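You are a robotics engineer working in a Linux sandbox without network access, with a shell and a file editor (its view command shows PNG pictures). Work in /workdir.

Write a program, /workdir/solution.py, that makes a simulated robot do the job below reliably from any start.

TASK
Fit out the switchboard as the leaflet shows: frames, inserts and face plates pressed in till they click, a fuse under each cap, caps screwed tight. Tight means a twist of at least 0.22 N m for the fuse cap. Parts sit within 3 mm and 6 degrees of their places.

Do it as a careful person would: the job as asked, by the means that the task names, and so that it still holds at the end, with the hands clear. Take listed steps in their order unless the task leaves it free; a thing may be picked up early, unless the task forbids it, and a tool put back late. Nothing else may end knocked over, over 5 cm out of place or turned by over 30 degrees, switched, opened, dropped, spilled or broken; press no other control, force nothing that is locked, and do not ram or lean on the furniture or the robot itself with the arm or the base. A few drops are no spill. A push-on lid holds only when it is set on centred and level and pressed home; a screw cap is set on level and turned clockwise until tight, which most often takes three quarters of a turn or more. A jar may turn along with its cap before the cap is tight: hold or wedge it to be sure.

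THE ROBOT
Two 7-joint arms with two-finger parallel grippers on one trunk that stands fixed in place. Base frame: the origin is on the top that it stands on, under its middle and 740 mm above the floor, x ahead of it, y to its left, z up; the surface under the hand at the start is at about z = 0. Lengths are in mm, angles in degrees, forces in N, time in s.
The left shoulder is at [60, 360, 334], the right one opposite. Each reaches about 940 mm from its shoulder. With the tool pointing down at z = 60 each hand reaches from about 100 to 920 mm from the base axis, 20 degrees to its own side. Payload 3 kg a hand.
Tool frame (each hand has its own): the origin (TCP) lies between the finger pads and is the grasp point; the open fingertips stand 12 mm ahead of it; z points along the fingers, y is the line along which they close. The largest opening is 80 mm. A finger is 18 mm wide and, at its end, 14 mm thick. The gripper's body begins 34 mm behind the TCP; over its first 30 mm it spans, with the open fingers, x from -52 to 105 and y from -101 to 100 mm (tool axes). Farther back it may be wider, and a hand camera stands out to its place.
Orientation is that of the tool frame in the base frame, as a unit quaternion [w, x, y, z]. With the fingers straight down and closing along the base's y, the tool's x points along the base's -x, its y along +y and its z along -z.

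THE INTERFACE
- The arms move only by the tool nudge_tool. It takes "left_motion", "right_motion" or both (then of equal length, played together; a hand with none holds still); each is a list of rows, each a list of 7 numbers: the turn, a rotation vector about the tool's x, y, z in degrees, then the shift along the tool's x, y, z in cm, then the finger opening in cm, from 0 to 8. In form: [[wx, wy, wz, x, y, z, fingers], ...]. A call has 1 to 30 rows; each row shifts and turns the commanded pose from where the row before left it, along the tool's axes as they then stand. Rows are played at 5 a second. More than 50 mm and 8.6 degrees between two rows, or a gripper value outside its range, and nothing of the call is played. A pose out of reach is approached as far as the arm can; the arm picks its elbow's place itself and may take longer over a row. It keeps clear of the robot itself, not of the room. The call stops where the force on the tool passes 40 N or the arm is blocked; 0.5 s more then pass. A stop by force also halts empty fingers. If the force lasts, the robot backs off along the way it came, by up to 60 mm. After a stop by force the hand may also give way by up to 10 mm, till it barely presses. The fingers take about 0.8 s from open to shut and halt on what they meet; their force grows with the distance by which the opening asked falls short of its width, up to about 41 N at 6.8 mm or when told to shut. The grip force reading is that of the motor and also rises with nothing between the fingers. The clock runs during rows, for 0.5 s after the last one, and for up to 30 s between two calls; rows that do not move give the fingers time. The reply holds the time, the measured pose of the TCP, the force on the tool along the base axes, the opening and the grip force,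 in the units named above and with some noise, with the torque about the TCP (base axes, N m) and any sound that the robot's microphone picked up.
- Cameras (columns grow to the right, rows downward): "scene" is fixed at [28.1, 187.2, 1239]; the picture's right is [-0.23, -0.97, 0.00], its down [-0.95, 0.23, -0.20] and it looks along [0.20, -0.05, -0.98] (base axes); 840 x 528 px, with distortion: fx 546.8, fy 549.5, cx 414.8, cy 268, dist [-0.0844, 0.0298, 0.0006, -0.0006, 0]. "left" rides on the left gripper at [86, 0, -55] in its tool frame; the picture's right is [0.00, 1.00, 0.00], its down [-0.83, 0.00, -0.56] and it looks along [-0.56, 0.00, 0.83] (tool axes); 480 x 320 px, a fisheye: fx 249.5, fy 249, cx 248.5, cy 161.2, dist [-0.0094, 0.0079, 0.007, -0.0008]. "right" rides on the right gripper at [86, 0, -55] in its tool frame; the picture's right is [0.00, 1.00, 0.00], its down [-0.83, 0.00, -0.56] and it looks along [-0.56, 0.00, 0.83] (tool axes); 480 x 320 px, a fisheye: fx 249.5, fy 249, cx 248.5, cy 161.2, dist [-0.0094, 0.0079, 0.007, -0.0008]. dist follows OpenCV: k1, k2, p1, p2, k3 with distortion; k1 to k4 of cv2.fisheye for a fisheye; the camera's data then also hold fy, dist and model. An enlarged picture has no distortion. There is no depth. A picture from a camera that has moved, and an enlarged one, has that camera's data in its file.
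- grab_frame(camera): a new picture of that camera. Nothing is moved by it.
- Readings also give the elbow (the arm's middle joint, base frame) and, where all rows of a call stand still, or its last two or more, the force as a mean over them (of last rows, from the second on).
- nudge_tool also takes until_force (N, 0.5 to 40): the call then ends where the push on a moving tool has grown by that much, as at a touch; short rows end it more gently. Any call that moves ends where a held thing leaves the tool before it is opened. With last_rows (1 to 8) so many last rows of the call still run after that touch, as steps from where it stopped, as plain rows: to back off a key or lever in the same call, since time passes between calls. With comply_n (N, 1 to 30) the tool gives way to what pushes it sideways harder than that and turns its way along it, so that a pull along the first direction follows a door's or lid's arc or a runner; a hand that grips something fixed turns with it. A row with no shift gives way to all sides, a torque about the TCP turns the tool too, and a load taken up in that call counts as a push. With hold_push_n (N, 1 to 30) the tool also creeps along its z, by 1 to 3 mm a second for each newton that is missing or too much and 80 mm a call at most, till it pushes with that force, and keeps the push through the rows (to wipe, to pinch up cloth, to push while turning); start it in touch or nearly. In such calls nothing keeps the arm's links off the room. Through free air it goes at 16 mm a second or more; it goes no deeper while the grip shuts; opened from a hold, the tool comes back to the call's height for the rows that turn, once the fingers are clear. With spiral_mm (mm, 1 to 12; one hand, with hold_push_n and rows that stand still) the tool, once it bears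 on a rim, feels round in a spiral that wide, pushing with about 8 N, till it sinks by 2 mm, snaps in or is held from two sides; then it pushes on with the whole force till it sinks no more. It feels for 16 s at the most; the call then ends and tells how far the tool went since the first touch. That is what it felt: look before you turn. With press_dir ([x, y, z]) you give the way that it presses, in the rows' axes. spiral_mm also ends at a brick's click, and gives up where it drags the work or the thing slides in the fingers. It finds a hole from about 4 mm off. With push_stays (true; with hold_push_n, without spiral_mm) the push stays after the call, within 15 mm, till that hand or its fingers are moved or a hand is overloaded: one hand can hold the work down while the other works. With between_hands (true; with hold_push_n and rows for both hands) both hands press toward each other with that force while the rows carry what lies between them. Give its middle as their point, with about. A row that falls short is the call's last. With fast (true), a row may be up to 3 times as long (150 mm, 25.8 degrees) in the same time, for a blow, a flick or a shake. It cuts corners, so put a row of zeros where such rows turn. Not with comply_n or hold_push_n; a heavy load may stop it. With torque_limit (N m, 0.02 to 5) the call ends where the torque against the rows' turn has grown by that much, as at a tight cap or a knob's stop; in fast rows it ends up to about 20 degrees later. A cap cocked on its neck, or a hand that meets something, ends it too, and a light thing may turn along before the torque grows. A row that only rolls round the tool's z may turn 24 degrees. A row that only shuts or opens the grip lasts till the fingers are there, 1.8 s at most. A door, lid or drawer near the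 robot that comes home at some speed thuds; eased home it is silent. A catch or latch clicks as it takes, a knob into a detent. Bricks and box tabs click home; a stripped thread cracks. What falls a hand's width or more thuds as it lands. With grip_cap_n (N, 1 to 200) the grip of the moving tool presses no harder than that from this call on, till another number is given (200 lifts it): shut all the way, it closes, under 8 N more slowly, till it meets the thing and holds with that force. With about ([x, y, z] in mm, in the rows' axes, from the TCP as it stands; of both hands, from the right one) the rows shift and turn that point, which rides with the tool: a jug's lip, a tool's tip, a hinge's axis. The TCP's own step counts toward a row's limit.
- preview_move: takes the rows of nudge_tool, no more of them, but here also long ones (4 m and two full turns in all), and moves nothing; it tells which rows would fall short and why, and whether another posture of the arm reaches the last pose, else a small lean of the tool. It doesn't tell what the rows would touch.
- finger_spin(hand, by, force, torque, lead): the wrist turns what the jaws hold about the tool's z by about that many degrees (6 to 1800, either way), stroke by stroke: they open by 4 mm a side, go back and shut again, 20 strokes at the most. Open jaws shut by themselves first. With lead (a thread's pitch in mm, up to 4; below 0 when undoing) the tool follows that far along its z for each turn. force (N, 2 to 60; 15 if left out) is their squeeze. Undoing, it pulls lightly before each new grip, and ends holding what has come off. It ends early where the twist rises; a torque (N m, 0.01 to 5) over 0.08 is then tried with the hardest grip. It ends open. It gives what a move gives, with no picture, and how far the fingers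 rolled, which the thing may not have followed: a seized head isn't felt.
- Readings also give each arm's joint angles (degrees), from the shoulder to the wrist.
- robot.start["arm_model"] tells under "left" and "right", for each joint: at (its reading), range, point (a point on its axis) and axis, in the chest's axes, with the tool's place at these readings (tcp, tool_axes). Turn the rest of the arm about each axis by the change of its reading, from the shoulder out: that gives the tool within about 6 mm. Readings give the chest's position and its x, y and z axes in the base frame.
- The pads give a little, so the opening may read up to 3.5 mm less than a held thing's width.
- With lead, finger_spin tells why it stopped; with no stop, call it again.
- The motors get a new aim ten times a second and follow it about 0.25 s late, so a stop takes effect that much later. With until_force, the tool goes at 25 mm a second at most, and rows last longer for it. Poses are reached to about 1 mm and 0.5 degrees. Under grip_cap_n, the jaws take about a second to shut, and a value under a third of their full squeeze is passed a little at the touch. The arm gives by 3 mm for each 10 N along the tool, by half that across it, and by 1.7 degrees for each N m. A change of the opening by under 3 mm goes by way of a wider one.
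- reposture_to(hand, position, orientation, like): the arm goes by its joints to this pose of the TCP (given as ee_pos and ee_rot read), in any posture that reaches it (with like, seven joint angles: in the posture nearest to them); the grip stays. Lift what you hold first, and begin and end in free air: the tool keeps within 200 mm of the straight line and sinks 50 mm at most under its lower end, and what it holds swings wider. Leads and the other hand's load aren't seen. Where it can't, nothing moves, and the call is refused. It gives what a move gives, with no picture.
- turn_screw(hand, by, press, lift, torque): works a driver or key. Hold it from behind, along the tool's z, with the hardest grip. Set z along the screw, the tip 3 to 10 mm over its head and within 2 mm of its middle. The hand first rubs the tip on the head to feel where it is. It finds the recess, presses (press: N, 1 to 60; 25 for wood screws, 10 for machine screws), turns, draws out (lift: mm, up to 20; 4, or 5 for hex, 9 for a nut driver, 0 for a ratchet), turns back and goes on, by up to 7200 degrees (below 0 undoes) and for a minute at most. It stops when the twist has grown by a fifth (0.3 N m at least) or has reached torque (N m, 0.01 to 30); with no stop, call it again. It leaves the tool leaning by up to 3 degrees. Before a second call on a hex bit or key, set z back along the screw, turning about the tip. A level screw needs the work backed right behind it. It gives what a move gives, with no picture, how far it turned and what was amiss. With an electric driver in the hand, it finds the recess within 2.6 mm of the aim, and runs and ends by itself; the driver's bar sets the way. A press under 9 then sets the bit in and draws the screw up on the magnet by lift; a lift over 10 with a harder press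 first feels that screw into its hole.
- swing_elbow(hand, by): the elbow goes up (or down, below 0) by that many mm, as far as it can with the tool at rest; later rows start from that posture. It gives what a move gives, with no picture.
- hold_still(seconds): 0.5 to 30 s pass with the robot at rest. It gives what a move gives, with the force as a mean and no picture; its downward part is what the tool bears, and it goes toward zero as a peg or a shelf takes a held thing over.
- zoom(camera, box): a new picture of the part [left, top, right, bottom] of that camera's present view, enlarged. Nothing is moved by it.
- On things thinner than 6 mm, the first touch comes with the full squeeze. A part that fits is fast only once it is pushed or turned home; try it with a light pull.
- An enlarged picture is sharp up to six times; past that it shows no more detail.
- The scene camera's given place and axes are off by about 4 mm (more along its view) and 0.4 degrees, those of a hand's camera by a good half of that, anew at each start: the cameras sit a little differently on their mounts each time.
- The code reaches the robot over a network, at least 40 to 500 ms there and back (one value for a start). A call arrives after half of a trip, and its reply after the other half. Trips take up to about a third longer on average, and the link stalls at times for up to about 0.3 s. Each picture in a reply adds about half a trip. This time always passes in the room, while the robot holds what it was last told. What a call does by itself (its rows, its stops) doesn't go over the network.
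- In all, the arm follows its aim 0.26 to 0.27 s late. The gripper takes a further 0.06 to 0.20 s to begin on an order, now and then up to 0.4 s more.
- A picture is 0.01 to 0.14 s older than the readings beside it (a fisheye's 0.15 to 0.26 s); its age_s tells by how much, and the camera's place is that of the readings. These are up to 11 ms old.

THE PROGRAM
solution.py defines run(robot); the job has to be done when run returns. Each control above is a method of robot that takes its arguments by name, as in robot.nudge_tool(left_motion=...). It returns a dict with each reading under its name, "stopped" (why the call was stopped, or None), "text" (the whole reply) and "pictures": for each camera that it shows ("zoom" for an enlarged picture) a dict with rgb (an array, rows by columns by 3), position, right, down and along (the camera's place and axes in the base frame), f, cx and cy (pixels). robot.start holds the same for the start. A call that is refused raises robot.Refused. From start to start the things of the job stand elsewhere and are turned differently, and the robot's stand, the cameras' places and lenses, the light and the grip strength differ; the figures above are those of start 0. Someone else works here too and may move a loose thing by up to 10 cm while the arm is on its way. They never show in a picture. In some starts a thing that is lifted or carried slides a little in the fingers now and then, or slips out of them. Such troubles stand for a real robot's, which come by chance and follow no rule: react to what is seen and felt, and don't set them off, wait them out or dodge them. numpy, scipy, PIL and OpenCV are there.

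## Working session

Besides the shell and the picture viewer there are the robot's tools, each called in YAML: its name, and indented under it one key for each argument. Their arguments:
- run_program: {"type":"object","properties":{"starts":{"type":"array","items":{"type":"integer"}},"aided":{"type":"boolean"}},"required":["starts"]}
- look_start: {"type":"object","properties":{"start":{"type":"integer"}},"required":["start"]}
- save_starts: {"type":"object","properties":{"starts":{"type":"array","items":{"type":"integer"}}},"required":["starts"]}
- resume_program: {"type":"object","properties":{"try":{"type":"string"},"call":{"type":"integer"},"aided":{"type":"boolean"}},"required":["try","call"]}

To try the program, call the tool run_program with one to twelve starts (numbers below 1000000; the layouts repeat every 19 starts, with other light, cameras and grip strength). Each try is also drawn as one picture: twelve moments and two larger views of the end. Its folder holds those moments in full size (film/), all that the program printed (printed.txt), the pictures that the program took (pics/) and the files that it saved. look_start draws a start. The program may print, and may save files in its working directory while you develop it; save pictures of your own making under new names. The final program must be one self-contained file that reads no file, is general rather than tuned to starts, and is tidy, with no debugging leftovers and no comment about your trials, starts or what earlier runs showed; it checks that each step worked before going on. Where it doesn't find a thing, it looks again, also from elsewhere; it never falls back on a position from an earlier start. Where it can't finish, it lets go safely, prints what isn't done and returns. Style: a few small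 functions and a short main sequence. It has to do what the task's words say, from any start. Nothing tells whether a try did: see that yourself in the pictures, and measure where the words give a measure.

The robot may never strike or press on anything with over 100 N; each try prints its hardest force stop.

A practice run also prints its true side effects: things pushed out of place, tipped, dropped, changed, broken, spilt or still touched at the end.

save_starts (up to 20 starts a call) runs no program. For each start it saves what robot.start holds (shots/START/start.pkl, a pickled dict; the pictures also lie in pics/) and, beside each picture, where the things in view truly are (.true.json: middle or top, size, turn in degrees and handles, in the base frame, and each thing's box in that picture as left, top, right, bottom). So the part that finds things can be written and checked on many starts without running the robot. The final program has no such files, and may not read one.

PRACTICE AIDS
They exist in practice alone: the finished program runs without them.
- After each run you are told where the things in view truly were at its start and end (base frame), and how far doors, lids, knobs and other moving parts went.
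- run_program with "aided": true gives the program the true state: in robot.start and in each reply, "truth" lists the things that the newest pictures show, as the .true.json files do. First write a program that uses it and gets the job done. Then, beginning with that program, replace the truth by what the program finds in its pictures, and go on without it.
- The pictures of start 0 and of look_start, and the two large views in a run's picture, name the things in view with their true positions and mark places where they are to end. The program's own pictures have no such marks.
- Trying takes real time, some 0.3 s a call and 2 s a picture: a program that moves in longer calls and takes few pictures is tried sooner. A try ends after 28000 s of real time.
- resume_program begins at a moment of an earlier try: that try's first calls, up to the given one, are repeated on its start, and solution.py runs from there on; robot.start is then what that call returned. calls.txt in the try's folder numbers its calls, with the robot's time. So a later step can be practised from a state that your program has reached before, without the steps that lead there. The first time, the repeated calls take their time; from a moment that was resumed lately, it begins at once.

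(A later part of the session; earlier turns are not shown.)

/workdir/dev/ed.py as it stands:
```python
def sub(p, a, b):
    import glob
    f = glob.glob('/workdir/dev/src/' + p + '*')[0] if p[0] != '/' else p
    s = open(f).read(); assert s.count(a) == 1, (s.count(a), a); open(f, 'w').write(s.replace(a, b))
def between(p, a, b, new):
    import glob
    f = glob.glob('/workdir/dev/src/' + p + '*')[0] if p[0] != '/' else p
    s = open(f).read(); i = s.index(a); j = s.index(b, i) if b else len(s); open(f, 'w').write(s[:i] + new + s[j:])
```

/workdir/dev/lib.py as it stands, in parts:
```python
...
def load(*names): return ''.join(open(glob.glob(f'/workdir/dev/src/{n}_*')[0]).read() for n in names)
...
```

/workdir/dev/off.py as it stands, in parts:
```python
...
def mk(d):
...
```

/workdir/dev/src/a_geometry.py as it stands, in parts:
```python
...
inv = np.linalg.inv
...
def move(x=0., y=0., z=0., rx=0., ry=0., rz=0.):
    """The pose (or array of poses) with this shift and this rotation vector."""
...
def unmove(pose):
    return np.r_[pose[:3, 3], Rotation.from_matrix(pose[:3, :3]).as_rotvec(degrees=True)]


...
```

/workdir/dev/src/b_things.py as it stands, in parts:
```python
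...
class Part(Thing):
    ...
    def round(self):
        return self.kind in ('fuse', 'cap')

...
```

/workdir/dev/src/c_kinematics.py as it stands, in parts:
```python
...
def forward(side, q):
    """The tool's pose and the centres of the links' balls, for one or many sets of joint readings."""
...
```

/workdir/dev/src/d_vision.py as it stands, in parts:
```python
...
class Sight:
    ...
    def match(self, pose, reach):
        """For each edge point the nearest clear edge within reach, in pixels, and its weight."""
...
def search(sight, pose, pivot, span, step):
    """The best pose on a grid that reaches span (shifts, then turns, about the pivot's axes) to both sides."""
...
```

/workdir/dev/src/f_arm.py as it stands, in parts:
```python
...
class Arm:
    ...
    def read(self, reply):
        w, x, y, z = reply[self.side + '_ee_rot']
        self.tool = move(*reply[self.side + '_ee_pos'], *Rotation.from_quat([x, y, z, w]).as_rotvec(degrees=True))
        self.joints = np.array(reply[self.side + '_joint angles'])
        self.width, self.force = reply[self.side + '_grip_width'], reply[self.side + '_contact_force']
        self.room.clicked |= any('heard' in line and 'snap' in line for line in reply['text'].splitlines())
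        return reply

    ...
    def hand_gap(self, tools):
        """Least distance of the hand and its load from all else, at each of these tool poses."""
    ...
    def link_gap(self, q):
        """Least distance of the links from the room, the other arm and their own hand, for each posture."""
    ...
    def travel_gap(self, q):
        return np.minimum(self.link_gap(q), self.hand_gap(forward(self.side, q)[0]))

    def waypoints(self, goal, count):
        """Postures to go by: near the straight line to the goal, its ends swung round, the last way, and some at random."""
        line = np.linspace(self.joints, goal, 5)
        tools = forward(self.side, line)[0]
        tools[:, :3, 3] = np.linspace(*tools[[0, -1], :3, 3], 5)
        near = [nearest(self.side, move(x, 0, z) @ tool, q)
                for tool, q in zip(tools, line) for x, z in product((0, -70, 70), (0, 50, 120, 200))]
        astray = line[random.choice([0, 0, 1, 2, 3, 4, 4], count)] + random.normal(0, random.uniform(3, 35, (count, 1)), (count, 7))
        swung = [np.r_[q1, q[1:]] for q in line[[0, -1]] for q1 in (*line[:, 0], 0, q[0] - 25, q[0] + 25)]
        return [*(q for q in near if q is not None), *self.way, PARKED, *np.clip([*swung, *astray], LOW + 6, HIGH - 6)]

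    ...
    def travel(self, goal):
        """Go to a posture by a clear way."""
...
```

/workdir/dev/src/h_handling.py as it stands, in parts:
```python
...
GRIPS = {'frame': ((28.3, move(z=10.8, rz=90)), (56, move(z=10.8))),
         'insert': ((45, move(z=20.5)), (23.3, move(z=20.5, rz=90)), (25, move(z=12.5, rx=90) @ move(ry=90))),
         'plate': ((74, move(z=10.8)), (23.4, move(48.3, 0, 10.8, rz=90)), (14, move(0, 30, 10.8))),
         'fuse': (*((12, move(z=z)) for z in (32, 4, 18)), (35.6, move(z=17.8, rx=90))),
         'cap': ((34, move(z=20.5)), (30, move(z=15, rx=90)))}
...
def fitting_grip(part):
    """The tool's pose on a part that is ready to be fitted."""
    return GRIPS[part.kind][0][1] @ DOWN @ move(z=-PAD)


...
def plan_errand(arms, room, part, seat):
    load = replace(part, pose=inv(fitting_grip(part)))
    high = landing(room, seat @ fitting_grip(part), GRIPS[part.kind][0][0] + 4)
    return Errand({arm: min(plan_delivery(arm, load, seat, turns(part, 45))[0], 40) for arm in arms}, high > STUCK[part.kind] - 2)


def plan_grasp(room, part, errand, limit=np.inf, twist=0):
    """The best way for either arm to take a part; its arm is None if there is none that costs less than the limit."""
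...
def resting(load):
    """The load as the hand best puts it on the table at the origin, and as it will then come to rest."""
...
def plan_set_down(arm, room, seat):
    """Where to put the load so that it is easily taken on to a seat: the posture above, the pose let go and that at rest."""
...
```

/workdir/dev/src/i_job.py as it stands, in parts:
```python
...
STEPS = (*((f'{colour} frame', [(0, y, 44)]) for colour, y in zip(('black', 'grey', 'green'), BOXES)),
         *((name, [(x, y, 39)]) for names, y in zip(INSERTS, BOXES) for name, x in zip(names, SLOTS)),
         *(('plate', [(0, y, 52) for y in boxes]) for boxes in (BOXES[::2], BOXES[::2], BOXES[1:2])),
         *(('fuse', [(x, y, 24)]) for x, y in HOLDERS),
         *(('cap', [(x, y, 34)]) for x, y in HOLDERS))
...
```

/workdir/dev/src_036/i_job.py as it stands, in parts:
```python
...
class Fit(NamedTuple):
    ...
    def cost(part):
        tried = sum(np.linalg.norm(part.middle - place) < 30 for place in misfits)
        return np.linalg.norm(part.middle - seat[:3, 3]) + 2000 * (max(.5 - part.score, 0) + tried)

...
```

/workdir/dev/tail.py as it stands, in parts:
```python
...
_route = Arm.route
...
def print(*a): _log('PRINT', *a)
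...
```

```bash
cd /workdir; dev/log 040_start53 900 1104 | cut -c1-220; echo; dev/log 040_start62 915 981
```

```text
905 found cap [506. 228.7 0. 0. 0. 0.] score 0.60 [0.26 0.31 -0.33 0.01 nan]
905 grasp left cost 1 w 34 46 ready z [0. 0. -1.] hover 55 [17. 16. -1. 144. 1. 21. -14.] cpu 0.9
908 measure cap [-0.22 1.4 0. 0. -0. -0.] sup 0.63
910 nudge_ l until_=5 [505.7, 229.9, 25.7] F [-0.1, 0.2, 0.3] w 46.6 
916 measure cap [0.4 -0.45 0. -0.03 -0.01 0.] sup 0.63
916 seat [-0.89 0.45 0. 0. 0. 0.18] level 58.6
918 nudge_ l until_=5 rel [-0.2 -0.7 15.8] F [1.1, 0.3, 0.0] w 32.8 
919 repost l rel [0.4 0.2 13.8] F [0.8, -0.1, 0.7] w 32.8 
920 repost l rel [0.2 0.3 9.2] F [-0.1, -0.4, -0.9] w 32.8 
921 nudge_ l until_=8 rel [0.6 -0.5 6.] F [-0.1, 0.1, -0.9] w 32.7 row 5: F changed by as much as was
922 nudge_ l rel [-0.3 -0.1 6.] F [0.2, -0.6, -0.1] w 41.0 
926 nudge_ l until_=6 rel [0.9 0.2 23.5] F [-0.2, 0.0, 0.9] w 7.2 row 7: F changed by as much as was
926 touch cap 5.8 
930 nudge_ l until_=5 rel [0.3 -0.8 5.7] F [-0.2, 0.9, -1.1] w 44.2 
931 repost l rel [-0.7 0.1 5.8] F [0.0, -0.3, 0.5] w 44.2 
932 finger l by=1193.3765966022575 rel [1. -1.5 0.5] F [-0.6, 0.4, 0.9] w 50.8 the twist at the wrist rose to the fingers rolled: 1051.0 strokes: 8
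936 nudge_ l until_=6 rel [-0.1 0.5 17.8] F [-0.3, 0.9, 0.1] w 8.5 row 11: F passed its limit at 40 N
936 touch cap 0.1 
936 STEP cap (-38, -178.1, 34) rss 475
947 found cap [540. -190. 0. 0. 0. 0.] score 0.58 [0.19 0.29 -0.43 -0.05 nan]
947 grasp left cost 3 w 34 46 ready z [0. -0. -1.] hover 55 [47. 50. 3. 80. -3. 50. -130.] cpu 5.5
950 measure cap [1.45 0.79 0. 0. 0. -0.] sup 0.68
952 nudge_ l until_=5 [541.1, -189.2, 24.3] F [0.2, -0.1, -0.5] w 46.2 
958 measure cap [0.06 -0.98 -0. 0.01 -0.02 0.] sup 0.68
958 seat [0.36 0.3 -0. 0. -0. -0.29] level 58.4
960 nudge_ l until_=5 rel [-0.5 -0.3 14.7] F [0.5, -0.6, -0.4] w 33.4 
961 repost l rel [-0.6 -0.2 14.7] F [0.7, 0.2, -0.3] w 33.4 
962 repost l rel [-0.1 -0.6 12.3] F [0.2, 0.2, 0.8] w 33.4 stopped: F passed its limit at 40 
962 PRINT the left arm was stopped: stopped (left hand): the force on the tool passed its limit at 40 N (the readings are from after the stop); the commanded pose is now the measured one; tr
965 measure cap [-1.14 -0.93 -0. 0.01 -0.03 -0.] sup 0.68
967 nudge_ l until_=4 [320.5, -79.6, 28.3] F [-0.5, -1.1, -0.7] w 33.4 
968 nudge_ l until_=3 [319.9, -80.2, 24.6] F [0.8, 0.0, 0.2] w 33.4 row 7: F changed by as much as was
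970 set down [320. -80. 0. 0. 0. 0.] 
972 found cap [318. -80. 0. 0. 0. 0.] score 0.56 [0.25 0.25 -0.48 0. -0.]
972 grasp left cost 2 w 34 46 ready z [0. -0. -1.] hover 55 [52. 21. 7. 135. -6. 25. -116.] cpu 5.9
975 measure cap [1.67 0.06 0. -0. 0. 0.] sup 0.71
977 nudge_ l until_=5 [319.5, -79.8, 25.5] F [0.1, -0.3, -0.4] w 46.2 
982 PRINT the cap slipped out of the fingers; trying again
983 RECOVER cap [301.5 64.7 88.6 0. -0.1 45.1]
990 rough 339 197 3 []
998 rough 301 65 3 [426. -74. 16.]
1005 locate 426 -74 (array([426., -73., 17.]), 'tilt 87') cpu 22 []
1005 recovered [420.7 -86.9 15.8 -83.1 -52.5 -84.4] middle [426.29 -73. 16.71]
1005 grasp left cost 40 w 34 40 STAGE z [0.26 -0.46 -0.85] hover 55 [32. 29. 15. 144. -5. -23. -70.] cpu 4.7
1009 measure cap [0.4 1.97 -0. -0. 0. 0.3] sup 0.61
1011 nudge_ l until_=5 [426.1, -63.4, 28.9] F [0.3, 0.1, -0.3] w 40.1 
1014 route left 30 3 cpu 5.3 [30.1 29.1 15.1 140.7 -8.8 -19.5 -67.2] [72. 53.69 0. 77.02 -15.53 104.44 -14.] [0. -20. 0. 99.9 -0.1 85.1 0.1] cap
1017 measure cap [0.51 0.45 0. -0. -0. -0.04] sup 0.49
1017 measure cap [-0.02 1.16 1.21 -0. -2.28 -0.06] sup 0.55
1019 nudge_ l until_=4 [280.9, -131.3, 33.8] F [-0.2, -0.4, -0.3] w 33.1 
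1020 nudge_ l until_=3 [281.7, -130.5, 30.2] F [1.1, -0.3, -0.1] w 33.1 row 7: F changed by as much as was
1022 set down [280. -122.6 0. 0. 0. -60.] UNSURE
1022 RECOVER cap [280. -122.6 0. 0. 0. -60.]
1031 rough 280 -123 3 [281. -124. 15.]
1039 locate 281 -124 (array([282., -123., 13.]), 'tilt 179') cpu 6 []
1039 recovered [281.6 -123.3 27.6 75.5 162.6 -0.1] middle [281.79 -123.38 12.64]
1039 grasp left cost 54 w 34 40 STAGE z [-0.1 0.07 -0.99] hover 55 [59. 26. 6. 126. 2. 34. 28.] cpu 4.5
1045 measure cap [0.19 0.72 -0. 0. 0. 2.71] sup 0.62
1047 nudge_ l until_=5 [282.2, -122.2, 15.1] F [0.1, 0.7, 1.1] w 40.9 
1053 measure cap [-2.51 -1.18 -0. 0. -0.01 0.] sup 0.70
1053 measure cap [-0.01 -1.74 -1.57 0.01 -0.14 0.01] sup 0.62
1055 nudge_ l until_=4 [159.8, -159.9, 19.9] F [0.2, -0.6, 0.0] w 33.1 
1056 nudge_ l until_=3 [159.4, -159.3, 15.2] F [-0.2, -0.3, 0.2] w 33.1 row 9: F changed by as much as was
1058 set down [160.1 -160. 30. -178.5 23.5 0.] UNSURE
1058 RECOVER cap [160.1 -160. 30. -178.5 23.5 0.]
1063 rough 160 -160 2 [159. -161. 16.]
1068 locate 159 -161 (array([159., -159., 15.]), 'tilt 1') cpu 5 []
1068 recovered [159.6 -159.4 -0.1 -0.4 -0.3 8.9] middle [159.48 -159.31 14.93]
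1068 grasp left cost 3 w 34 46 ready z [0.01 -0.01 -1.] hover 55 [60. 24. 18. 131. -17. 27. -5.] cpu 1.7
1072 measure cap [0.05 -0.61 0. -0. 0. 0.] sup 0.60
1074 nudge_ l until_=5 [159.9, -159.9, 25.7] F [0.8, -0.3, -0.1] w 46.3 
1080 measure cap [1.63 0.21 0. -0. 0. 0.] sup 0.66
1080 seat [0.79 0.96 0.01 0.01 0. -0.32] level 58.6
1082 nudge_ l until_=5 rel [-0.5 0.3 14.7] F [0.5, 0.5, -0.4] w 32.4 
1083 repost l rel [-0.3 0.2 13.6] F [-0.1, 0.6, -0.4] w 32.4 
1084 repost l rel [-0.2 0. 12.] F [-1.5, 1.9, 6.6] w 32.4 
1085 nudge_ l spiral=3 rel [0.9 -2.2 6.2] F [0.5, -1.5, 0.6] w 32.4 row 5: it sank and bears again, or went: [1.0, -2.1, -6.0]
1086 nudge_ l until_=8 rel [0.9 -2.2 6.2] F [0.3, -1.0, 0.5] w 32.4 row 3: F changed by as much as was
1087 nudge_ l rel [0.9 -2.2 6.1] F [-0.3, -0.5, 0.2] w 41.0 
1091 nudge_ l until_=6 rel [-0.2 -0.8 23.6] F [0.4, -0.8, 1.0] w 7.5 row 8: F changed by as much as was
1091 touch cap 5.9 
1095 nudge_ l until_=5 rel [-1. 0.6 6.2] F [0.5, 0.0, 0.5] w 43.4 
1096 repost l rel [0.2 0.2 5.1] F [-0.1, -0.2, -0.4] w 43.4 
1097 finger l by=1211.217628780103 rel [0.6 -2. -0.4] F [-0.2, -0.9, -0.5] w 51.1 the twist at the wrist rose to the fingers rolled: 1081.0 strokes: 8
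1101 nudge_ l until_=6 rel [0.2 0.6 17.8] F [-0.8, 0.8, 2.8] w 9.0 row 11: F passed its limit at 40 N
1101 touch cap 0.1 

920 found cap [200. -179. 0. 0. 0. 0.] score 0.73 [0.17 0.33 -0.38 -0.01 nan]
920 grasp left cost 3 w 34 46 ready z [0. -0. -1.] hover 55 [67. 26. 8. 125. -7. 29. -100.] cpu 0.9
924 measure cap [-0.48 -0.19 0. 0. 0. 0.] sup 0.73
926 nudge_ l until_=5 [199.7, -179.7, 24.9] F [-1.3, 0.4, 0.4] w 45.4 
930 repost l [302.3, 65.1, 113.0] F [0.2, 0.5, 0.4] w 0.1 stopped: the held thing left the t
931 PRINT the cap slipped out of the fingers; trying again
932 RECOVER cap [302.4 65.1 89. -0.1 -0.1 44.9]
939 rough 340 197 3 [322. -17. 22.]
946 locate 322 -17 (array([318., -14., 16.]), 'tilt 8') cpu 6 []
946 recovered [319.6 -12.1 1.3 4.3 -6.5 31.8] middle [318.27 -13.59 16.17]
946 grasp left cost 5 w 34 46 ready z [0.09 0.1 -0.99] hover 55 [60. 14. -4. 144. -16. 24. -32.] cpu 1.4
950 measure cap [-0.6 -0.28 0. -0. 0. 0.] sup 0.68
952 nudge_ l until_=5 [316.5, -15.6, 26.0] F [0.3, 0.2, -0.6] w 46.0 
958 measure cap [-1.4 0.09 -0. -0. -0.05 -0.] sup 0.69
958 seat [0.18 0.36 0.01 -0. -0. -0.17] level 57.9
960 nudge_ l until_=5 rel [0. -1. 14.1] F [0.2, 0.1, -0.7] w 32.6 
961 repost l rel [0.3 0.3 14.1] F [-0.1, 0.1, -1.0] w 32.6 
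962 repost l rel [0.2 0. 9.9] F [0.2, -0.4, -1.0] w 32.6 
963 nudge_ l until_=8 rel [-0.3 -0.4 5.4] F [-0.1, -0.5, -0.2] w 32.6 row 5: F changed by as much as was
964 nudge_ l rel [-0.3 -0.4 5.4] F [0.5, -0.9, 0.4] w 40.8 
968 nudge_ l until_=6 rel [-0.5 -0.9 24.4] F [0.0, 0.5, 0.5] w 7.8 row 7: F changed by as much as was
968 touch cap 6.0 
972 nudge_ l until_=5 rel [-0.2 0. 6.9] F [-0.2, 0.3, -0.3] w 43.8 
973 repost l rel [-0.2 0. 7.] F [0.7, -0.6, 0.0] w 43.8 
974 finger l by=1226.3293560504408 rel [-0.2 -1.5 0.9] F [0.6, -0.4, -0.2] w 51.5 the twist at the wrist rose to the fingers rolled: 1051.0 strokes: 8
978 nudge_ l until_=6 rel [-0.4 -0.4 18.4] F [-0.4, -0.9, -0.6] w 7.3 row 12: F passed its limit at 40 N
978 touch cap -0.0 
```

```bash
cd /workdir; dev/log 040_start56 100 142 "route|PRINT no" | cut -c1-220; grep route runs/040_start56/log.txt | sed -E 's/ +/ /g' | sed -n 3,4p; tail -3 runs/040_start56/log.txt | cut -c1-300
```

```text
100 repost r rel [-0.3 0.4 9.8] F [0.2, -0.4, 0.2] w 27.5 
101 repost r rel [-0.1 0.5 5.] F [0.4, -0.1, -0.2] w 27.5 
102 nudge_ r until_=8 rel [-0.5 0.1 0.1] F [-0.8, -0.8, 0.9] w 27.5 row 6: F changed by as much as was heard: snap
103 nudge_ r rel [-0.3 0.2 1.3] F [0.0, 0.2, -0.6] w 35.1 
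103 STEP grey frame (0, 0, 44) rss 350
116 look 349 699 [350. 697. 353.]
116 found grey frame [351. 700. 0. 0. 0. 46.4] score 0.71 [-0.34 -0.09 0.31 1.06 nan]
116 grasp left cost 18 w 28.3 34 STAGE z [0. 0. -1.] hover 55 [-41. 15. -7. 147. 6. 18. -96.] cpu 0.3
119 measure grey frame [-9.64 5.58 -0. -0. -0. 9.02] sup 0.15
119 PRINT the grey frame is not where it was seen; trying again
121 look 351 700 [350. 699. 352.]
123 look 378 780 [377. 779. 352.]
123 found grey frame [379. 781. 0. 0. 0. 50.9] score 0.76 [-0.33 -0.09 0.34 0.91 nan]
123 grasp left cost 18 w 28.3 34 STAGE z [0. 0. -1.] hover 55 [-49. 24. -3. 131. 3. 25. -94.] cpu 0.5
125 measure grey frame [-0.25 -0.76 0. -0. -0. -0.33] sup 0.84
127 nudge_ l until_=5 [382.6, 777.2, 16.1] F [-0.4, -0.3, 0.2] w 33.7 
130 PRINT Stopped: the grey frame could not be fitted. Not fitted: grey frame, green frame, socket, socket, socket, switch, pilot lamp, switch, blank, bell push, blank, plate, plate, plate, 
135 measure grey frame [2.25 0.36 0. 0.02 0.03 -0.14] sup 0.66
137 nudge_ l until_=4 [315.1, 759.1, 20.3] F [1.0, -0.3, 0.0] w 27.3 
138 nudge_ l until_=3 [315.1, 760.8, 14.8] F [-0.3, 1.7, 0.2] w 27.3 row 8: F changed by as much as was
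140 set down [320. 760. 0. -0. -0. -90.] 
[130 278.8] route left 30 NONE cpu 10.3 [-49.3 23.7 -2.6 131.4 2.5 24.8 -93.5] [ 44.84 49.13 1.95 83.9 -2.02 47.01 -132.5 ] [ 1.5 -20. -1.1 100. -0.4 85. 0.6] grey frame
[130 278.8] route left 150 NONE cpu 25.7 [-49.3 23.7 -2.6 131.4 2.5 24.8 -93.5] [ 44.84 49.13 1.95 83.9 -2.02 47.01 -132.5 ] [ 1.5 -20. -1.1 100. -0.4 85. 0.6] grey frame
[137  321.6]     nudge_ l until_=4 [315.1, 759.1, 20.3] F [1.0, -0.3, 0.0] w 27.3 
[138  323.8]     nudge_ l until_=3 [315.1, 760.8, 14.8] F [-0.3, 1.7, 0.2] w 27.3 row 8: F changed by as much as was
[140  326.3]   set down [320. 760.   0.  -0.  -0. -90.] 
```

View /workdir/runs/040_start56/film.png

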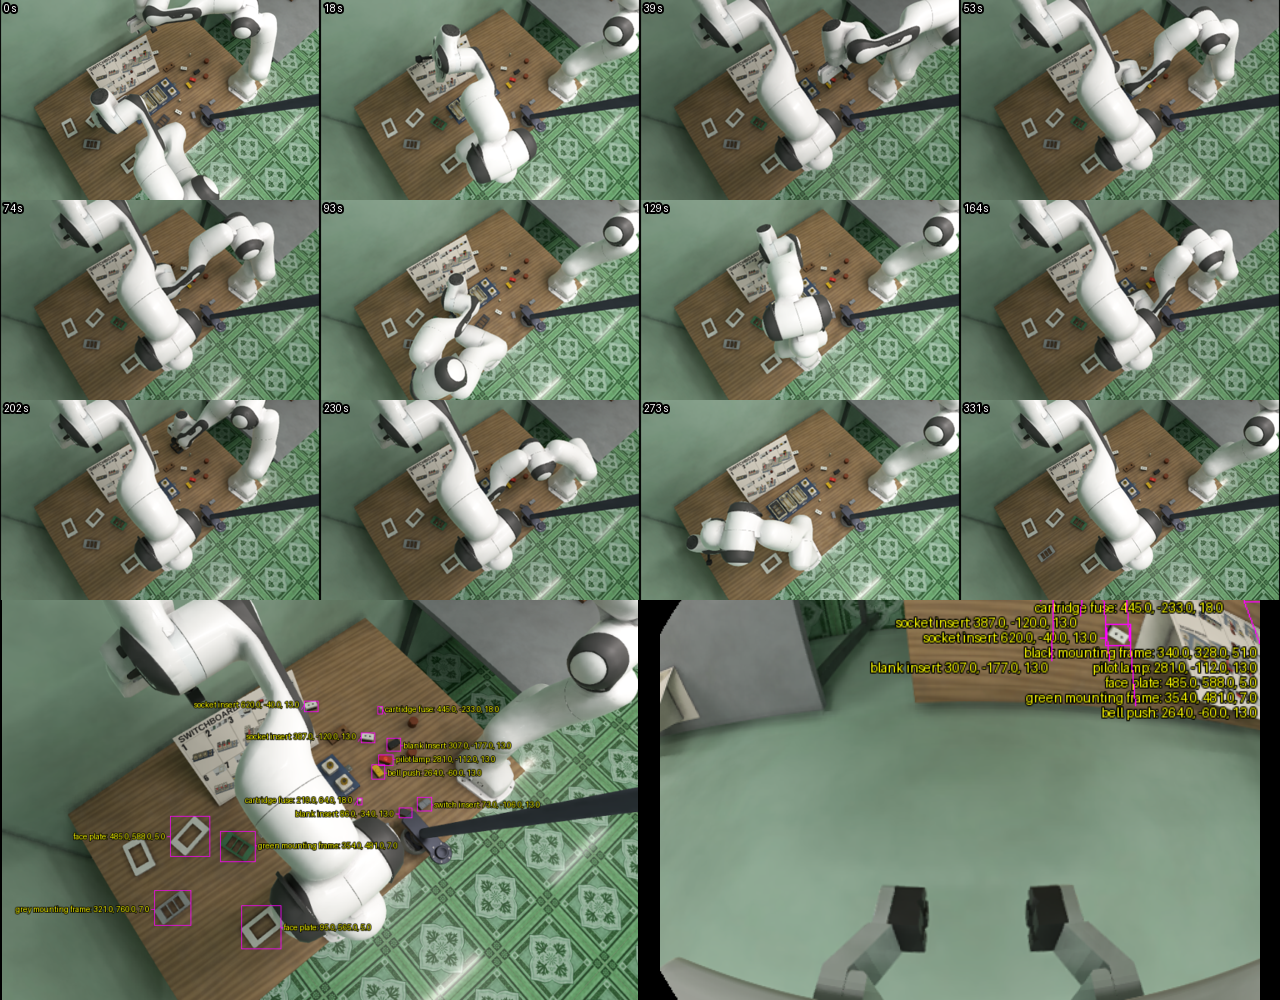

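```bash
cd /workdir; cat > /tmp/t10.py <<'E'
from off import *
arms, room = mk(pickle.load(open('/workdir/runs/040_start56/state01.pkl', 'rb')))
a = arms[0]; part = [p for p in room.loose if p.name == 'grey frame'][0]; room.loose.remove(part)
a.joints = np.array([-49.3, 23.7, -2.6, 131.4, 2.5, 24.8, -93.5]); a.tool = forward('left', a.joints)[0]; a.width = 27.5
part.pose = inv(fitting_grip(part)); a.load = part
goal = np.array([44.84, 49.13, 1.95, 83.9, -2.02, 47.01, -132.5])
print(a.tool[:3, 3], forward('left', goal)[0][:3, 3], unmove(room.fixed[-1].pose), room.table)
q = np.array([a.joints, goal]); print(a.link_gap(q), a.hand_gap(forward('left', q)[0]))
nodes = np.array(a.waypoints(goal, 150)); g = a.travel_gap(nodes); print(len(nodes), (g > 14).sum())
nodes = nodes[g > 14]
for end in q:
    ok = []
    for n in nodes:
        steps = int(abs(n - end).max() / 2.5) + 3
        ok.append((a.travel_gap(np.linspace(end, n, steps)) >= np.linspace(min(a.travel_gap(end[None])[0], 17) - 3, 14, steps)).all())
    print(sum(ok), forward('left', nodes[np.array(ok)])[0][:, :3, 3].round()[:12].tolist())
E
dev/py /tmp/t10.py
```

```text
[383.55 776.68  70.01] [ 555.08 -159.91   69.85] [596. 236.   0.   0.   0.  -4.] [[-100. -500.]
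 [ 835.  895.]]
[34.  30.9] [18.44 18.41]
213 86
48 [[384.0, 777.0, 70.0], [384.0, 777.0, 120.0], [384.0, 777.0, 190.0], [384.0, 777.0, 270.0], [314.0, 777.0, 70.0], [314.0, 777.0, 120.0], [314.0, 777.0, 190.0], [314.0, 777.0, 270.0], [454.0, 777.0, 70.0], [454.0, 777.0, 120.0], [454.0, 777.0, 190.0], [454.0, 777.0, 270.0]]
29 [[555.0, -160.0, 70.0], [555.0, -160.0, 120.0], [555.0, -160.0, 190.0], [555.0, -160.0, 270.0], [485.0, -160.0, 70.0], [485.0, -160.0, 120.0], [485.0, -160.0, 190.0], [485.0, -160.0, 270.0], [625.0, -160.0, 120.0], [625.0, -160.0, 190.0], [625.0, -160.0, 270.0], [555.0, -160.0, 70.0]]
```

```bash
cd /workdir; cat > /tmp/t11.py <<'E'
from off import *
import cProfile, pstats
arms, room = mk(pickle.load(open('/workdir/runs/040_start53/state18.pkl', 'rb')))
part = [p for p in room.loose if p.name == 'cap'][0]
seat = room.board.pose @ move(*STEPS[18][1][0])
part.pose = move(420.7, -86.9, 15.8, -83.1, -52.5, -84.4)
e = plan_errand(arms, room, part, seat); t = time.time(); g = plan_grasp(room, part, e); print(time.time() - t, g.cost, g.arm.side)
a = g.arm; a.joints = g.posture; a.tool = a.aim = forward(a.side, a.joints)[0]; a.width = 33; room.loose.remove(part); part.pose = g.held; a.load = part
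held, rest = resting(part); print(unmove(held), unmove(rest))
import signal
def h(*a): raise KeyboardInterrupt
signal.signal(signal.SIGALRM, h); signal.alarm(100)
pr = cProfile.Profile(); pr.enable()
try: print(plan_set_down(a, room, seat))
except KeyboardInterrupt: print('timeout')
pr.disable(); pstats.Stats(pr).sort_stats('cumtime').print_stats(22)
E
dev/py /tmp/t11.py 2>&1 | cut -c1-150
```

```text
4.475143194198608 43.43414326712788 left
[  -2.9    -0.      3.36  -15.04    4.03 -149.35] [  -2.9   -0.     0.    -0.    -0.  -150. ]
(array([ 80.72,  37.42, -10.21, 110.24, -45.16,  70.97, -33.5 ]), array([[ -0.25,   0.96,   0.14, 357.95],
       [ -0.95,  -0.27,   0.14, -82.05],
       [  0.17,  -0.1 ,   0.98,   3.36],
       [  0.  ,   0.  ,   0.  ,   1.  ]]), array([[ -0.26,   0.97,  -0.  , 357.95],
       [ -0.97,  -0.26,   0.  , -82.05],
       [ -0.  ,   0.  ,   1.  ,   0.  ],
       [  0.  ,   0.  ,   0.  ,   1.  ]]))
         540629 function calls (538534 primitive calls) in 1.661 seconds

   Ordered by: cumulative time
   List reduced from 239 to 22 due to restriction <22>

   ncalls  tottime  percall  cumtime  percall filename:lineno(function)
        1    0.001    0.001    1.662    1.662 /workdir/solution.py:1360(plan_set_down)
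        2    0.000    0.000    1.066    0.533 /workdir/solution.py:1642(<lambda>)
        2    0.000    0.000    1.066    0.533 /workdir/solution.py:1697(_)
        2    0.004    0.002    1.066    0.533 /workdir/solution.py:1239(plan_grasp)
       64    0.006    0.000    0.883    0.014 /workdir/solution.py:806(reach)
      128    0.020    0.000    0.733    0.006 /workdir/solution.py:793(link_gap)
        3    0.112    0.037    0.434    0.145 /workdir/solution.py:1202(grasps)
     4821    0.138    0.000    0.329    0.000 /workdir/solution.py:35(move)
        4    0.001    0.000    0.307    0.077 /workdir/solution.py:1259(plan_delivery)
     2738    0.058    0.000    0.306    0.000 /workdir/solution.py:144(distance)
      256    0.035    0.000    0.282    0.001 /workdir/solution.py:265(forward)
        1    0.000    0.000    0.273    0.273 /workdir/solution.py:1233(plan_errand)
      751    0.130    0.000    0.215    0.000 /workdir/solution.py:77(depth)
      125    0.006    0.000    0.215    0.002 /workdir/solution.py:652(gap)
4885/2837    0.005    0.000    0.213    0.000 {built-in method builtins.all}
      128    0.000    0.000    0.209    0.002 /workdir/solution.py:815(<genexpr>)
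    19468    0.201    0.000    0.201    0.000 {method 'reduce' of 'numpy.ufunc' objects}
     5006    0.188    0.000    0.192    0.000 /workdir/solution.py:48(apply)
      256    0.061    0.000    0.170    0.001 /workdir/solution.py:797(<lambda>)
      204    0.000    0.000    0.147    0.001 {built-in method builtins.max}
       90    0.000    0.000    0.146    0.002 /workdir/solution.py:1246(<genexpr>)
      128    0.053    0.000    0.130    0.001 /workdir/solution.py:277(postures)
```

```bash
cd /workdir; ls -l --time-style=full-iso runs/040_start53/ | awk '{print $7, $9}' | sort | head -5; head -c 600 runs/040_start53/calls.txt; echo; python - <<'E'
import re
for s in (53,62,59):
    L=open(f'/workdir/runs/040_start{s}/calls.txt').read().split('\n')
    T=[]
    for l in L:
        m=re.match(r'\s*(\d+)\D+([\d.]+)',l)
        if m: T.append((int(m[1]),float(m[2]),l[:60]))
    print(s,[(b[0],round(b[1]-a[1])) for a,b in zip(T,T[1:]) if b[1]-a[1]>25 and 'finger' not in b[2]+a[2]])
E
dev/log 040_start53 135 185 | cut -c1-200
```

```text
 
00:00:00.000000000 calls.txt
00:00:00.000000000 film.png
01:52:27.017531854 solution.py
01:53:28.892054288 o023_1_board.jpg
1 1.6 s nudge_tool
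2 3.2 s nudge_tool
3 5.1 s reposture_to
4 6.9 s reposture_to
5 7.0 s zoom
6 7.6 s zoom
7 10.8 s reposture_to
8 10.9 s zoom
9 14.4 s reposture_to
10 14.4 s zoom
11 18.1 s reposture_to
12 18.2 s zoom
13 21.8 s reposture_to
14 21.9 s zoom
15 25.8 s reposture_to
16 28.2 s reposture_to
17 28.3 s zoom
18 31.1 s reposture_to
19 31.2 s zoom
20 33.8 s reposture_to
21 33.9 s zoom
22 36.8 s reposture_to
23 36.8 s zoom
24 44.5 s reposture_to
25 46.4 s reposture_to
26 48.3 s reposture_to
27 50.2 s reposture_to
28 50.3 s zoom
29 53.5 s reposture_to
30 53.6 s zoom
31 57.4 s reposture_to
32
53 [(74, 32), (128, 31), (145, 31), (1006, 28)]
62 [(586, 32), (605, 31), (632, 32)]
59 [(74, 32), (561, 32)]
136 found grey frame [401. 520. 0. 0. 0. 0.] score 0.73 [-0.33 -0.08 0.28 1.13 0.02]
136 grasp left cost 18 w 28.3 34 STAGE z [0. -0. -1.] hover 55 [-21. 8. -3. 160. 2. 12. -116.] cpu 0.4
139 measure grey frame [-1.52 0.1 -0. 0. -0. -0.28] sup 0.81
141 nudge_ l until_=5 [399.7, 515.3, 15.6] F [-0.6, -0.2, -0.1] w 33.7 
144 route left 30 NONE cpu 15.1 [-21.7 7.8 -2.5 160.4 1.3 11.8 -116.] [68.3 66.78 -45.83 69.58 48.03 62.45 109.] [-0.1 -20. 0. 100. 0.1 85.1 0.] grey frame
144 route left 150 NONE cpu 47.3 [-21.7 7.8 -2.5 160.4 1.3 11.8 -116.] [68.3 66.78 -45.83 69.58 48.03 62.45 109.] [-0.1 -20. 0. 100. 0.1 85.1 0.] grey frame
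144 PRINT no clear way for the left arm; trying again
144 route left 30 4 cpu 4.7 [-21.7 7.8 -2.5 160.4 1.3 11.8 -116.] [-107.25 -72.2 124.18 68.73 58.7 67.19 106.] [-0.1 -20. 0. 100. 0.1 85.1 0.] grey frame
151 measure grey frame [2.71 -1.49 -0. 0. 0.05 0.15] sup 0.50
151 measure grey frame [-0.13 0.08 2.2 0.02 -1.55 0.12] sup 0.61
153 nudge_ l until_=4 [641.0, -114.7, 22.4] F [1.0, -0.5, -0.6] w 26.7 
154 nudge_ l until_=3 [639.7, -115.2, 18.2] F [-0.9, 0.4, 0.5] w 26.7 row 6: F changed by as much as was
156 set down [640. -120. 0. 0. 0. 180.] 
156 route left 30 3 cpu 3.1 [-106.2 -72.4 122.3 70. 62. 67.6 104.3] [47.16 24.35 -2.4 99.61 -21.7 42.27 -120.5] [-0.1 -20. 0. 100. 0.1 85.1 0.] None
162 found grey frame [639. -118. 0. 0. 0. 0.] score 0.69 [-0.33 -0.08 0.28 1.13 0.01]
162 grasp right cost 7 w 28.3 34 ready z [-0. 0. -1.] hover 55 [21. 36. 1. 109. -1. 35. -66.] cpu 0.3
167 measure grey frame [1.12 -2.2 -0. 0. 0. 0.19] sup 0.85
169 nudge_ r until_=5 [640.2, -120.8, 15.7] F [0.4, 0.6, 0.2] w 34.3 
172 route right 30 NONE cpu 6.2 [21.6 35.7 0.9 109.3 -0.6 35.1 -67.2] [62. 35.96 3.47 100.46 -2.96 43.66 -23.] [0. -19.8 0. 99.7 0. 85.4 0.2] grey frame
172 route right 150 NONE cpu 15.2 [21.6 35.7 0.9 109.3 -0.6 35.1 -67.2] [62. 35.96 3.47 100.46 -2.96 43.66 -23.] [0. -19.8 0. 99.7 0. 85.4 0.2] grey frame
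172 PRINT no clear way for the right arm; trying again
175 measure grey frame [-0.17 -0.79 0. -0.01 -0.01 -0.13] sup 0.71
177 nudge_ r until_=4 [600.1, -319.8, 19.0] F [0.3, -0.3, -0.5] w 27.4 
178 nudge_ r until_=3 [600.0, -319.8, 14.7] F [-0.2, -0.9, 0.5] w 27.4 row 7: F changed by as much as was
180 set down [600. -320. 0. -0. 0. 90.] 
182 found grey frame [599. -320. 0. 0. 0. 90.] score 0.75 [-0.37 -0.1 0.22 0.93 0.01]
182 grasp right cost 4 w 28.3 34 ready z [0. 0. -1.] hover 55 [7. 25. -3. 129. 2. 26. 2.] cpu 0.2
```

```bash
cd /workdir; dev/log 040_start53 108 136 | cut -c1-200; ls -l --time-style=full-iso runs/040_start53/o1[0-4]?_*  | awk '{print $7, $9}' | sed 's/.*\(..:..:..\)\.[0-9]* .*\//\1 /' | tr '\n' ' '
```

```text
118 found grey frame [331. 543.7 0. 0. 0. 21.8] score 0.72 [-0.36 -0.06 0.33 0.8 nan]
118 grasp left cost 20 w 28.3 34 STAGE z [0. 0. -1.] hover 55 [-26. 4. -8. 168. 3. 9. -106.] cpu 0.6
122 measure grey frame [-0.27 -0.19 -0. -0. 0. -0.55] sup 0.83
124 nudge_ l until_=5 [329.3, 548.0, 15.8] F [0.2, 0.3, 0.2] w 34.3 
129 measure grey frame [0.11 -0.54 -0. 0.02 -0.08 0.07] sup 0.70
131 nudge_ l until_=4 [400.1, 524.4, 19.7] F [-0.6, -0.2, -0.6] w 27.0 
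132 nudge_ l until_=3 [400.1, 524.9, 14.9] F [-0.4, 0.0, 0.7] w 27.0 row 7: F changed by as much as was
134 set down [400. 520. 0. -0. 0. 0.] 
136 found grey frame [401. 520. 0. 0. 0. 0.] score 0.73 [-0.33 -0.08 0.28 1.13 0.02]
136 grasp left cost 18 w 28.3 34 STAGE z [0. -0. -1.] hover 55 [-21. 8. -3. 160. 2. 12. -116.] cpu 0.4
02:07:48 o100_15_frame.jpg 02:07:48 o100_16_seat.jpg 02:08:17 o122_17_frame.jpg 02:32:53 o129_18_frame.jpg 02:33:05 o139_19_frame.jpg 
```

```bash
cd /workdir; cat > /tmp/t12.py <<'E'
from off import *
import re
cases = []
for f in sorted(glob.glob('/workdir/runs/040_start*/log.txt')):
    step = -1; n = 0
    for l in open(f):
        step += ' STEP ' in l
        m = re.search(r'route (\w+) 30 (\w+) cpu ([\d.]+) \[(.*?)\] \[(.*?)\] \[(.*?)\] (.*)', l)
        if m and (m[2] == 'NONE' or float(m[3]) > 5) and n < 4 and step >= 0:
            n += 1; cases.append((f[:-7], step, m[1], m[2], m[3], *(np.array(m[k].split(), float) for k in (4, 5)), m[7].strip()))
tot = 0
for d, step, side, was, cpu, q0, q1, name in cases:
    arms, room = mk(pickle.load(open(d + f'state{step:02d}.pkl', 'rb'))); a = arms[side == 'right']
    a.joints = q0; a.tool = forward(side, q0)[0]
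    if name != 'None':
        part = min((p for p in room.loose if p.name == name), key=lambda p: np.linalg.norm(p.middle - a.tool[:3, 3])); room.loose.remove(part)
        part.pose = inv(fitting_grip(part)); a.load = part; a.width = GRIPS[part.kind][0][0]
    t = time.time(); w = S._route(a, q1, 30); k = 30
    if w is None: w = S._route(a, q1, 150); k = 150
    t = time.time() - t; tot += t
    print(d[-3:-1], step, side, name, 'was', was, cpu, '->', k, w and (len(w), forward(side, np.array(w))[0][:, 2, 3].max().round(), np.abs(np.diff(w, axis=0)).max(1).sum().round()), '%.1f' % t, flush=True)
print(tot)
E
cat > /tmp/e1.py <<'E'
from ed import *
between('f', "            a, b = max(legs", "    def travel(self, goal)", '''            a, b = max(legs, key=lambda leg: leg[1] == 1)
            tested.add((a, b))
            steps = int(abs(nodes[a] - nodes[b]).max() / 2.5) + 4
            line, least = np.linspace(nodes[a], nodes[b], steps), np.linspace(need[a], need[b], steps)
            if any((self.travel_gap(line[k::4]) < least[k::4]).any() for k in range(4)):
                cost[a, b] = cost[b, a] = 0
                doubt = 1 + .2 * np.isin(np.arange(len(nodes)), [k for k in (a, b) if k > 1])
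                cost *= doubt * doubt[:, None]

''')
E
cat dev/ed.py; PYTHONPATH=dev python /tmp/e1.py; sed -n '/def route/,/def travel(/p' dev/src/f_arm.py; dev/build; dev/py /tmp/t12.py
```

```text
def sub(p, a, b):
    import glob
    f = glob.glob('/workdir/dev/src/' + p + '*')[0] if p[0] != '/' else p
    s = open(f).read(); assert s.count(a) == 1, (s.count(a), a); open(f, 'w').write(s.replace(a, b))
def between(p, a, b, new):
    import glob
    f = glob.glob('/workdir/dev/src/' + p + '*')[0] if p[0] != '/' else p
    s = open(f).read(); i = s.index(a); j = s.index(b, i) if b else len(s); open(f, 'w').write(s[:i] + new + s[j:])
    def route(self, goal, count):
        """Postures that lead to the goal by straight, clear moves of the joints, low if there is a load; or None."""
        nodes = np.array([self.joints, goal, *self.waypoints(goal, count)])
        need = self.travel_gap(nodes)
        keep = (need > TRAVEL_GAP) | (np.arange(len(nodes)) < 2)
        nodes, need = nodes[keep], need[keep].clip(None, TRAVEL_GAP + 3) - 3
        height = forward(self.side, nodes)[0][:, 2, 3] * (self.load is not None)
        cost, tested = cdist(nodes, nodes) + 30 + abs(height[:, None] - height) / 2, set()
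        for _ in range(100 + 2 * count):
            length, before = shortest_path(cost, indices=1, return_predecessors=True)
            if np.isinf(length[0]):
                return None
            path = [0]
            while path[-1] != 1:
                path.append(before[path[-1]])
            legs = [leg for leg in zip(path, path[1:]) if leg not in tested]
            if not legs:
                return list(nodes[path])
            a, b = max(legs, key=lambda leg: leg[1] == 1)
            tested.add((a, b))
            steps = int(abs(nodes[a] - nodes[b]).max() / 2.5) + 4
            line, least = np.linspace(nodes[a], nodes[b], steps), np.linspace(need[a], need[b], steps)
            if any((self.travel_gap(line[k::4]) < least[k::4]).any() for k in range(4)):
                cost[a, b] = cost[b, a] = 0
                doubt = 1 + .2 * np.isin(np.arange(len(nodes)), [k for k in (a, b) if k > 1])
                cost *= doubt * doubt[:, None]

    def travel(self, goal):
1755 solution.py
53 1 left grey frame was NONE 15.1 -> 30 (4, np.float64(737.0), np.float64(251.0)) 8.1
53 1 right grey frame was NONE 6.2 -> 30 (3, np.float64(205.0), np.float64(87.0)) 3.6
53 12 left plate was 4 5.1 -> 30 (4, np.float64(121.0), np.float64(84.0)) 2.9
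53 18 left cap was 3 5.3 -> 30 (3, np.float64(133.0), np.float64(124.0)) 1.3
56 0 right black frame was 3 6.4 -> 30 (3, np.float64(127.0), np.float64(143.0)) 1.9
56 0 right black frame was 4 5.2 -> 30 (3, np.float64(123.0), np.float64(101.0)) 1.5
56 1 left grey frame was NONE 10.3 -> 150 (3, np.float64(592.0), np.float64(135.0)) 11.4
56 1 left grey frame was NONE 9.4 -> 150 (4, np.float64(393.0), np.float64(157.0)) 8.2
57 0 right black frame was 3 10.1 -> 30 (3, np.float64(122.0), np.float64(110.0)) 1.2
57 7 right pilot lamp was NONE 6.9 -> 30 (3, np.float64(210.0), np.float64(99.0)) 2.0
57 12 left plate was 4 8.5 -> 30 (3, np.float64(276.0), np.float64(175.0)) 2.3
58 8 left switch was 3 9.2 -> 30 (3, np.float64(129.0), np.float64(185.0)) 1.0
58 13 right plate was NONE 6.1 -> 30 (3, np.float64(191.0), np.float64(74.0)) 1.6
60 0 left black frame was 3 6.2 -> 30 (3, np.float64(122.0), np.float64(175.0)) 0.7
60 1 left grey frame was NONE 7.8 -> 30 (3, np.float64(189.0), np.float64(130.0)) 1.5
60 2 left green frame was 4 7.8 -> 30 (3, np.float64(192.0), np.float64(133.0)) 1.5
60 12 left plate was 4 7.2 -> 30 (4, np.float64(120.0), np.float64(104.0)) 1.8
62 12 left plate was NONE 11.2 -> 30 (4, np.float64(270.0), np.float64(160.0)) 3.6
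62 12 left plate was NONE 10.4 -> 30 (4, np.float64(271.0), np.float64(162.0)) 3.5
59.72614073753357
```

```bash
cd /workdir; cat > /tmp/e1.py <<'E'
from ed import *
sub('f', "product((0, -70, 70), (0, 50, 120, 200))", "product((0, -70, -150, 70), (0, 50, 120, 200))")
E
PYTHONPATH=dev python /tmp/e1.py; dev/build; dev/py /tmp/t12.py | sed 's/np.float64//g'
```

```text
1755 solution.py
53 1 left grey frame was NONE 15.1 -> 150 (4, (435.0), (278.0)) 16.9
53 1 right grey frame was NONE 6.2 -> 30 (3, (118.0), (69.0)) 1.1
53 12 left plate was 4 5.1 -> 30 (3, (121.0), (83.0)) 1.2
53 18 left cap was 3 5.3 -> 30 (3, (133.0), (124.0)) 1.0
56 0 right black frame was 3 6.4 -> 30 (3, (127.0), (143.0)) 1.5
56 0 right black frame was 4 5.2 -> 30 (3, (113.0), (105.0)) 0.9
56 1 left grey frame was NONE 10.3 -> 150 (4, (190.0), (148.0)) 6.9
56 1 left grey frame was NONE 9.4 -> 150 (4, (405.0), (148.0)) 9.3
57 0 right black frame was 3 10.1 -> 30 (3, (122.0), (110.0)) 1.4
57 7 right pilot lamp was NONE 6.9 -> 30 (3, (130.0), (126.0)) 1.4
57 12 left plate was 4 8.5 -> 30 (3, (197.0), (173.0)) 1.7
58 8 left switch was 3 9.2 -> 30 (3, (129.0), (185.0)) 1.2
58 13 right plate was NONE 6.1 -> 30 (3, (122.0), (95.0)) 1.4
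60 0 left black frame was 3 6.2 -> 30 (3, (122.0), (175.0)) 0.9
60 1 left grey frame was NONE 7.8 -> 30 (3, (189.0), (130.0)) 1.6
60 2 left green frame was 4 7.8 -> 30 (3, (192.0), (133.0)) 1.8
60 12 left plate was 4 7.2 -> 30 (4, (120.0), (107.0)) 2.1
62 12 left plate was NONE 11.2 -> 30 (4, (120.0), (157.0)) 2.3
62 12 left plate was NONE 10.4 -> 30 (4, (120.0), (158.0)) 3.3
57.98970437049866
```

```bash
cd /workdir; cat > /tmp/e1.py <<'E'
from ed import *
between('f', "        cost, tested = cdist(nodes, nodes)", "    def travel(self, goal)", '''        apart, tested = cdist(nodes, nodes), set()
        cost = apart + 30 + abs(height[:, None] - height) / 2
        for _ in range(150 + 2 * count):
            length, before = shortest_path(cost, indices=1, return_predecessors=True)
            if np.isinf(length[0]):
                return None
            path = [0]
            while path[-1] != 1:
                path.append(before[path[-1]])
            legs = [leg for leg in zip(path, path[1:]) if leg not in tested]
            if not legs:
                return list(nodes[path])
            a, b = max(legs, key=lambda leg: leg[1] == 1)
            tested.add((a, b))
            if (hit := self.first_hit(nodes[[a, b]], need[[a, b]])) is not None:
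                away = cdist(nodes, [hit])
                cost *= 1 + .5 * np.exp((apart - away - away.T) / 5)
                cost[a, b] = cost[b, a] = 0

    def first_hit(self, ends, gaps):
        """A posture between two ends that is less clear than the gaps asked for there, or None."""
        steps = int(np.ptp(ends, axis=0).max() / 2.5) + 4
        line, least = np.linspace(*ends, steps), np.linspace(*gaps, steps)
        for k in range(4):
            spare = self.travel_gap(line[k::4]) - least[k::4]
            if spare.min() < 0:
                return line[k::4][spare.argmin()]

''')
E
PYTHONPATH=dev python /tmp/e1.py; dev/build; dev/py /tmp/t12.py | sed 's/np.float64//g'
```

```text
1763 solution.py
53 1 left grey frame was NONE 15.1 -> 30 (5, (270.0), (265.0)) 1.7
53 1 right grey frame was NONE 6.2 -> 30 (4, (114.0), (84.0)) 0.8
53 12 left plate was 4 5.1 -> 30 (5, (121.0), (82.0)) 0.8
53 18 left cap was 3 5.3 -> 30 (5, (83.0), (124.0)) 0.5
56 0 right black frame was 3 6.4 -> 30 (5, (77.0), (143.0)) 0.6
56 0 right black frame was 4 5.2 -> 30 (4, (113.0), (108.0)) 0.5
56 1 left grey frame was NONE 10.3 -> 30 (6, (270.0), (137.0)) 1.4
56 1 left grey frame was NONE 9.4 -> 30 (5, (358.0), (148.0)) 1.7
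57 0 right black frame was 3 10.1 -> 30 (4, (121.0), (143.0)) 0.5
57 7 right pilot lamp was NONE 6.9 -> 30 (4, (119.0), (127.0)) 0.5
57 12 left plate was 4 8.5 -> 30 (4, (153.0), (167.0)) 0.5
58 8 left switch was 3 9.2 -> 30 (4, (79.0), (185.0)) 0.3
58 13 right plate was NONE 6.1 -> 30 (5, (122.0), (97.0)) 0.6
60 0 left black frame was 3 6.2 -> 30 (5, (122.0), (190.0)) 0.5
60 1 left grey frame was NONE 7.8 -> 30 (5, (70.0), (146.0)) 0.5
60 2 left green frame was 4 7.8 -> 30 (4, (122.0), (154.0)) 0.5
60 12 left plate was 4 7.2 -> 30 (4, (120.0), (106.0)) 0.5
62 12 left plate was NONE 11.2 -> 30 (6, (120.0), (154.0)) 1.3
62 12 left plate was NONE 10.4 -> 30 (6, (121.0), (156.0)) 1.8
15.436803102493286
```

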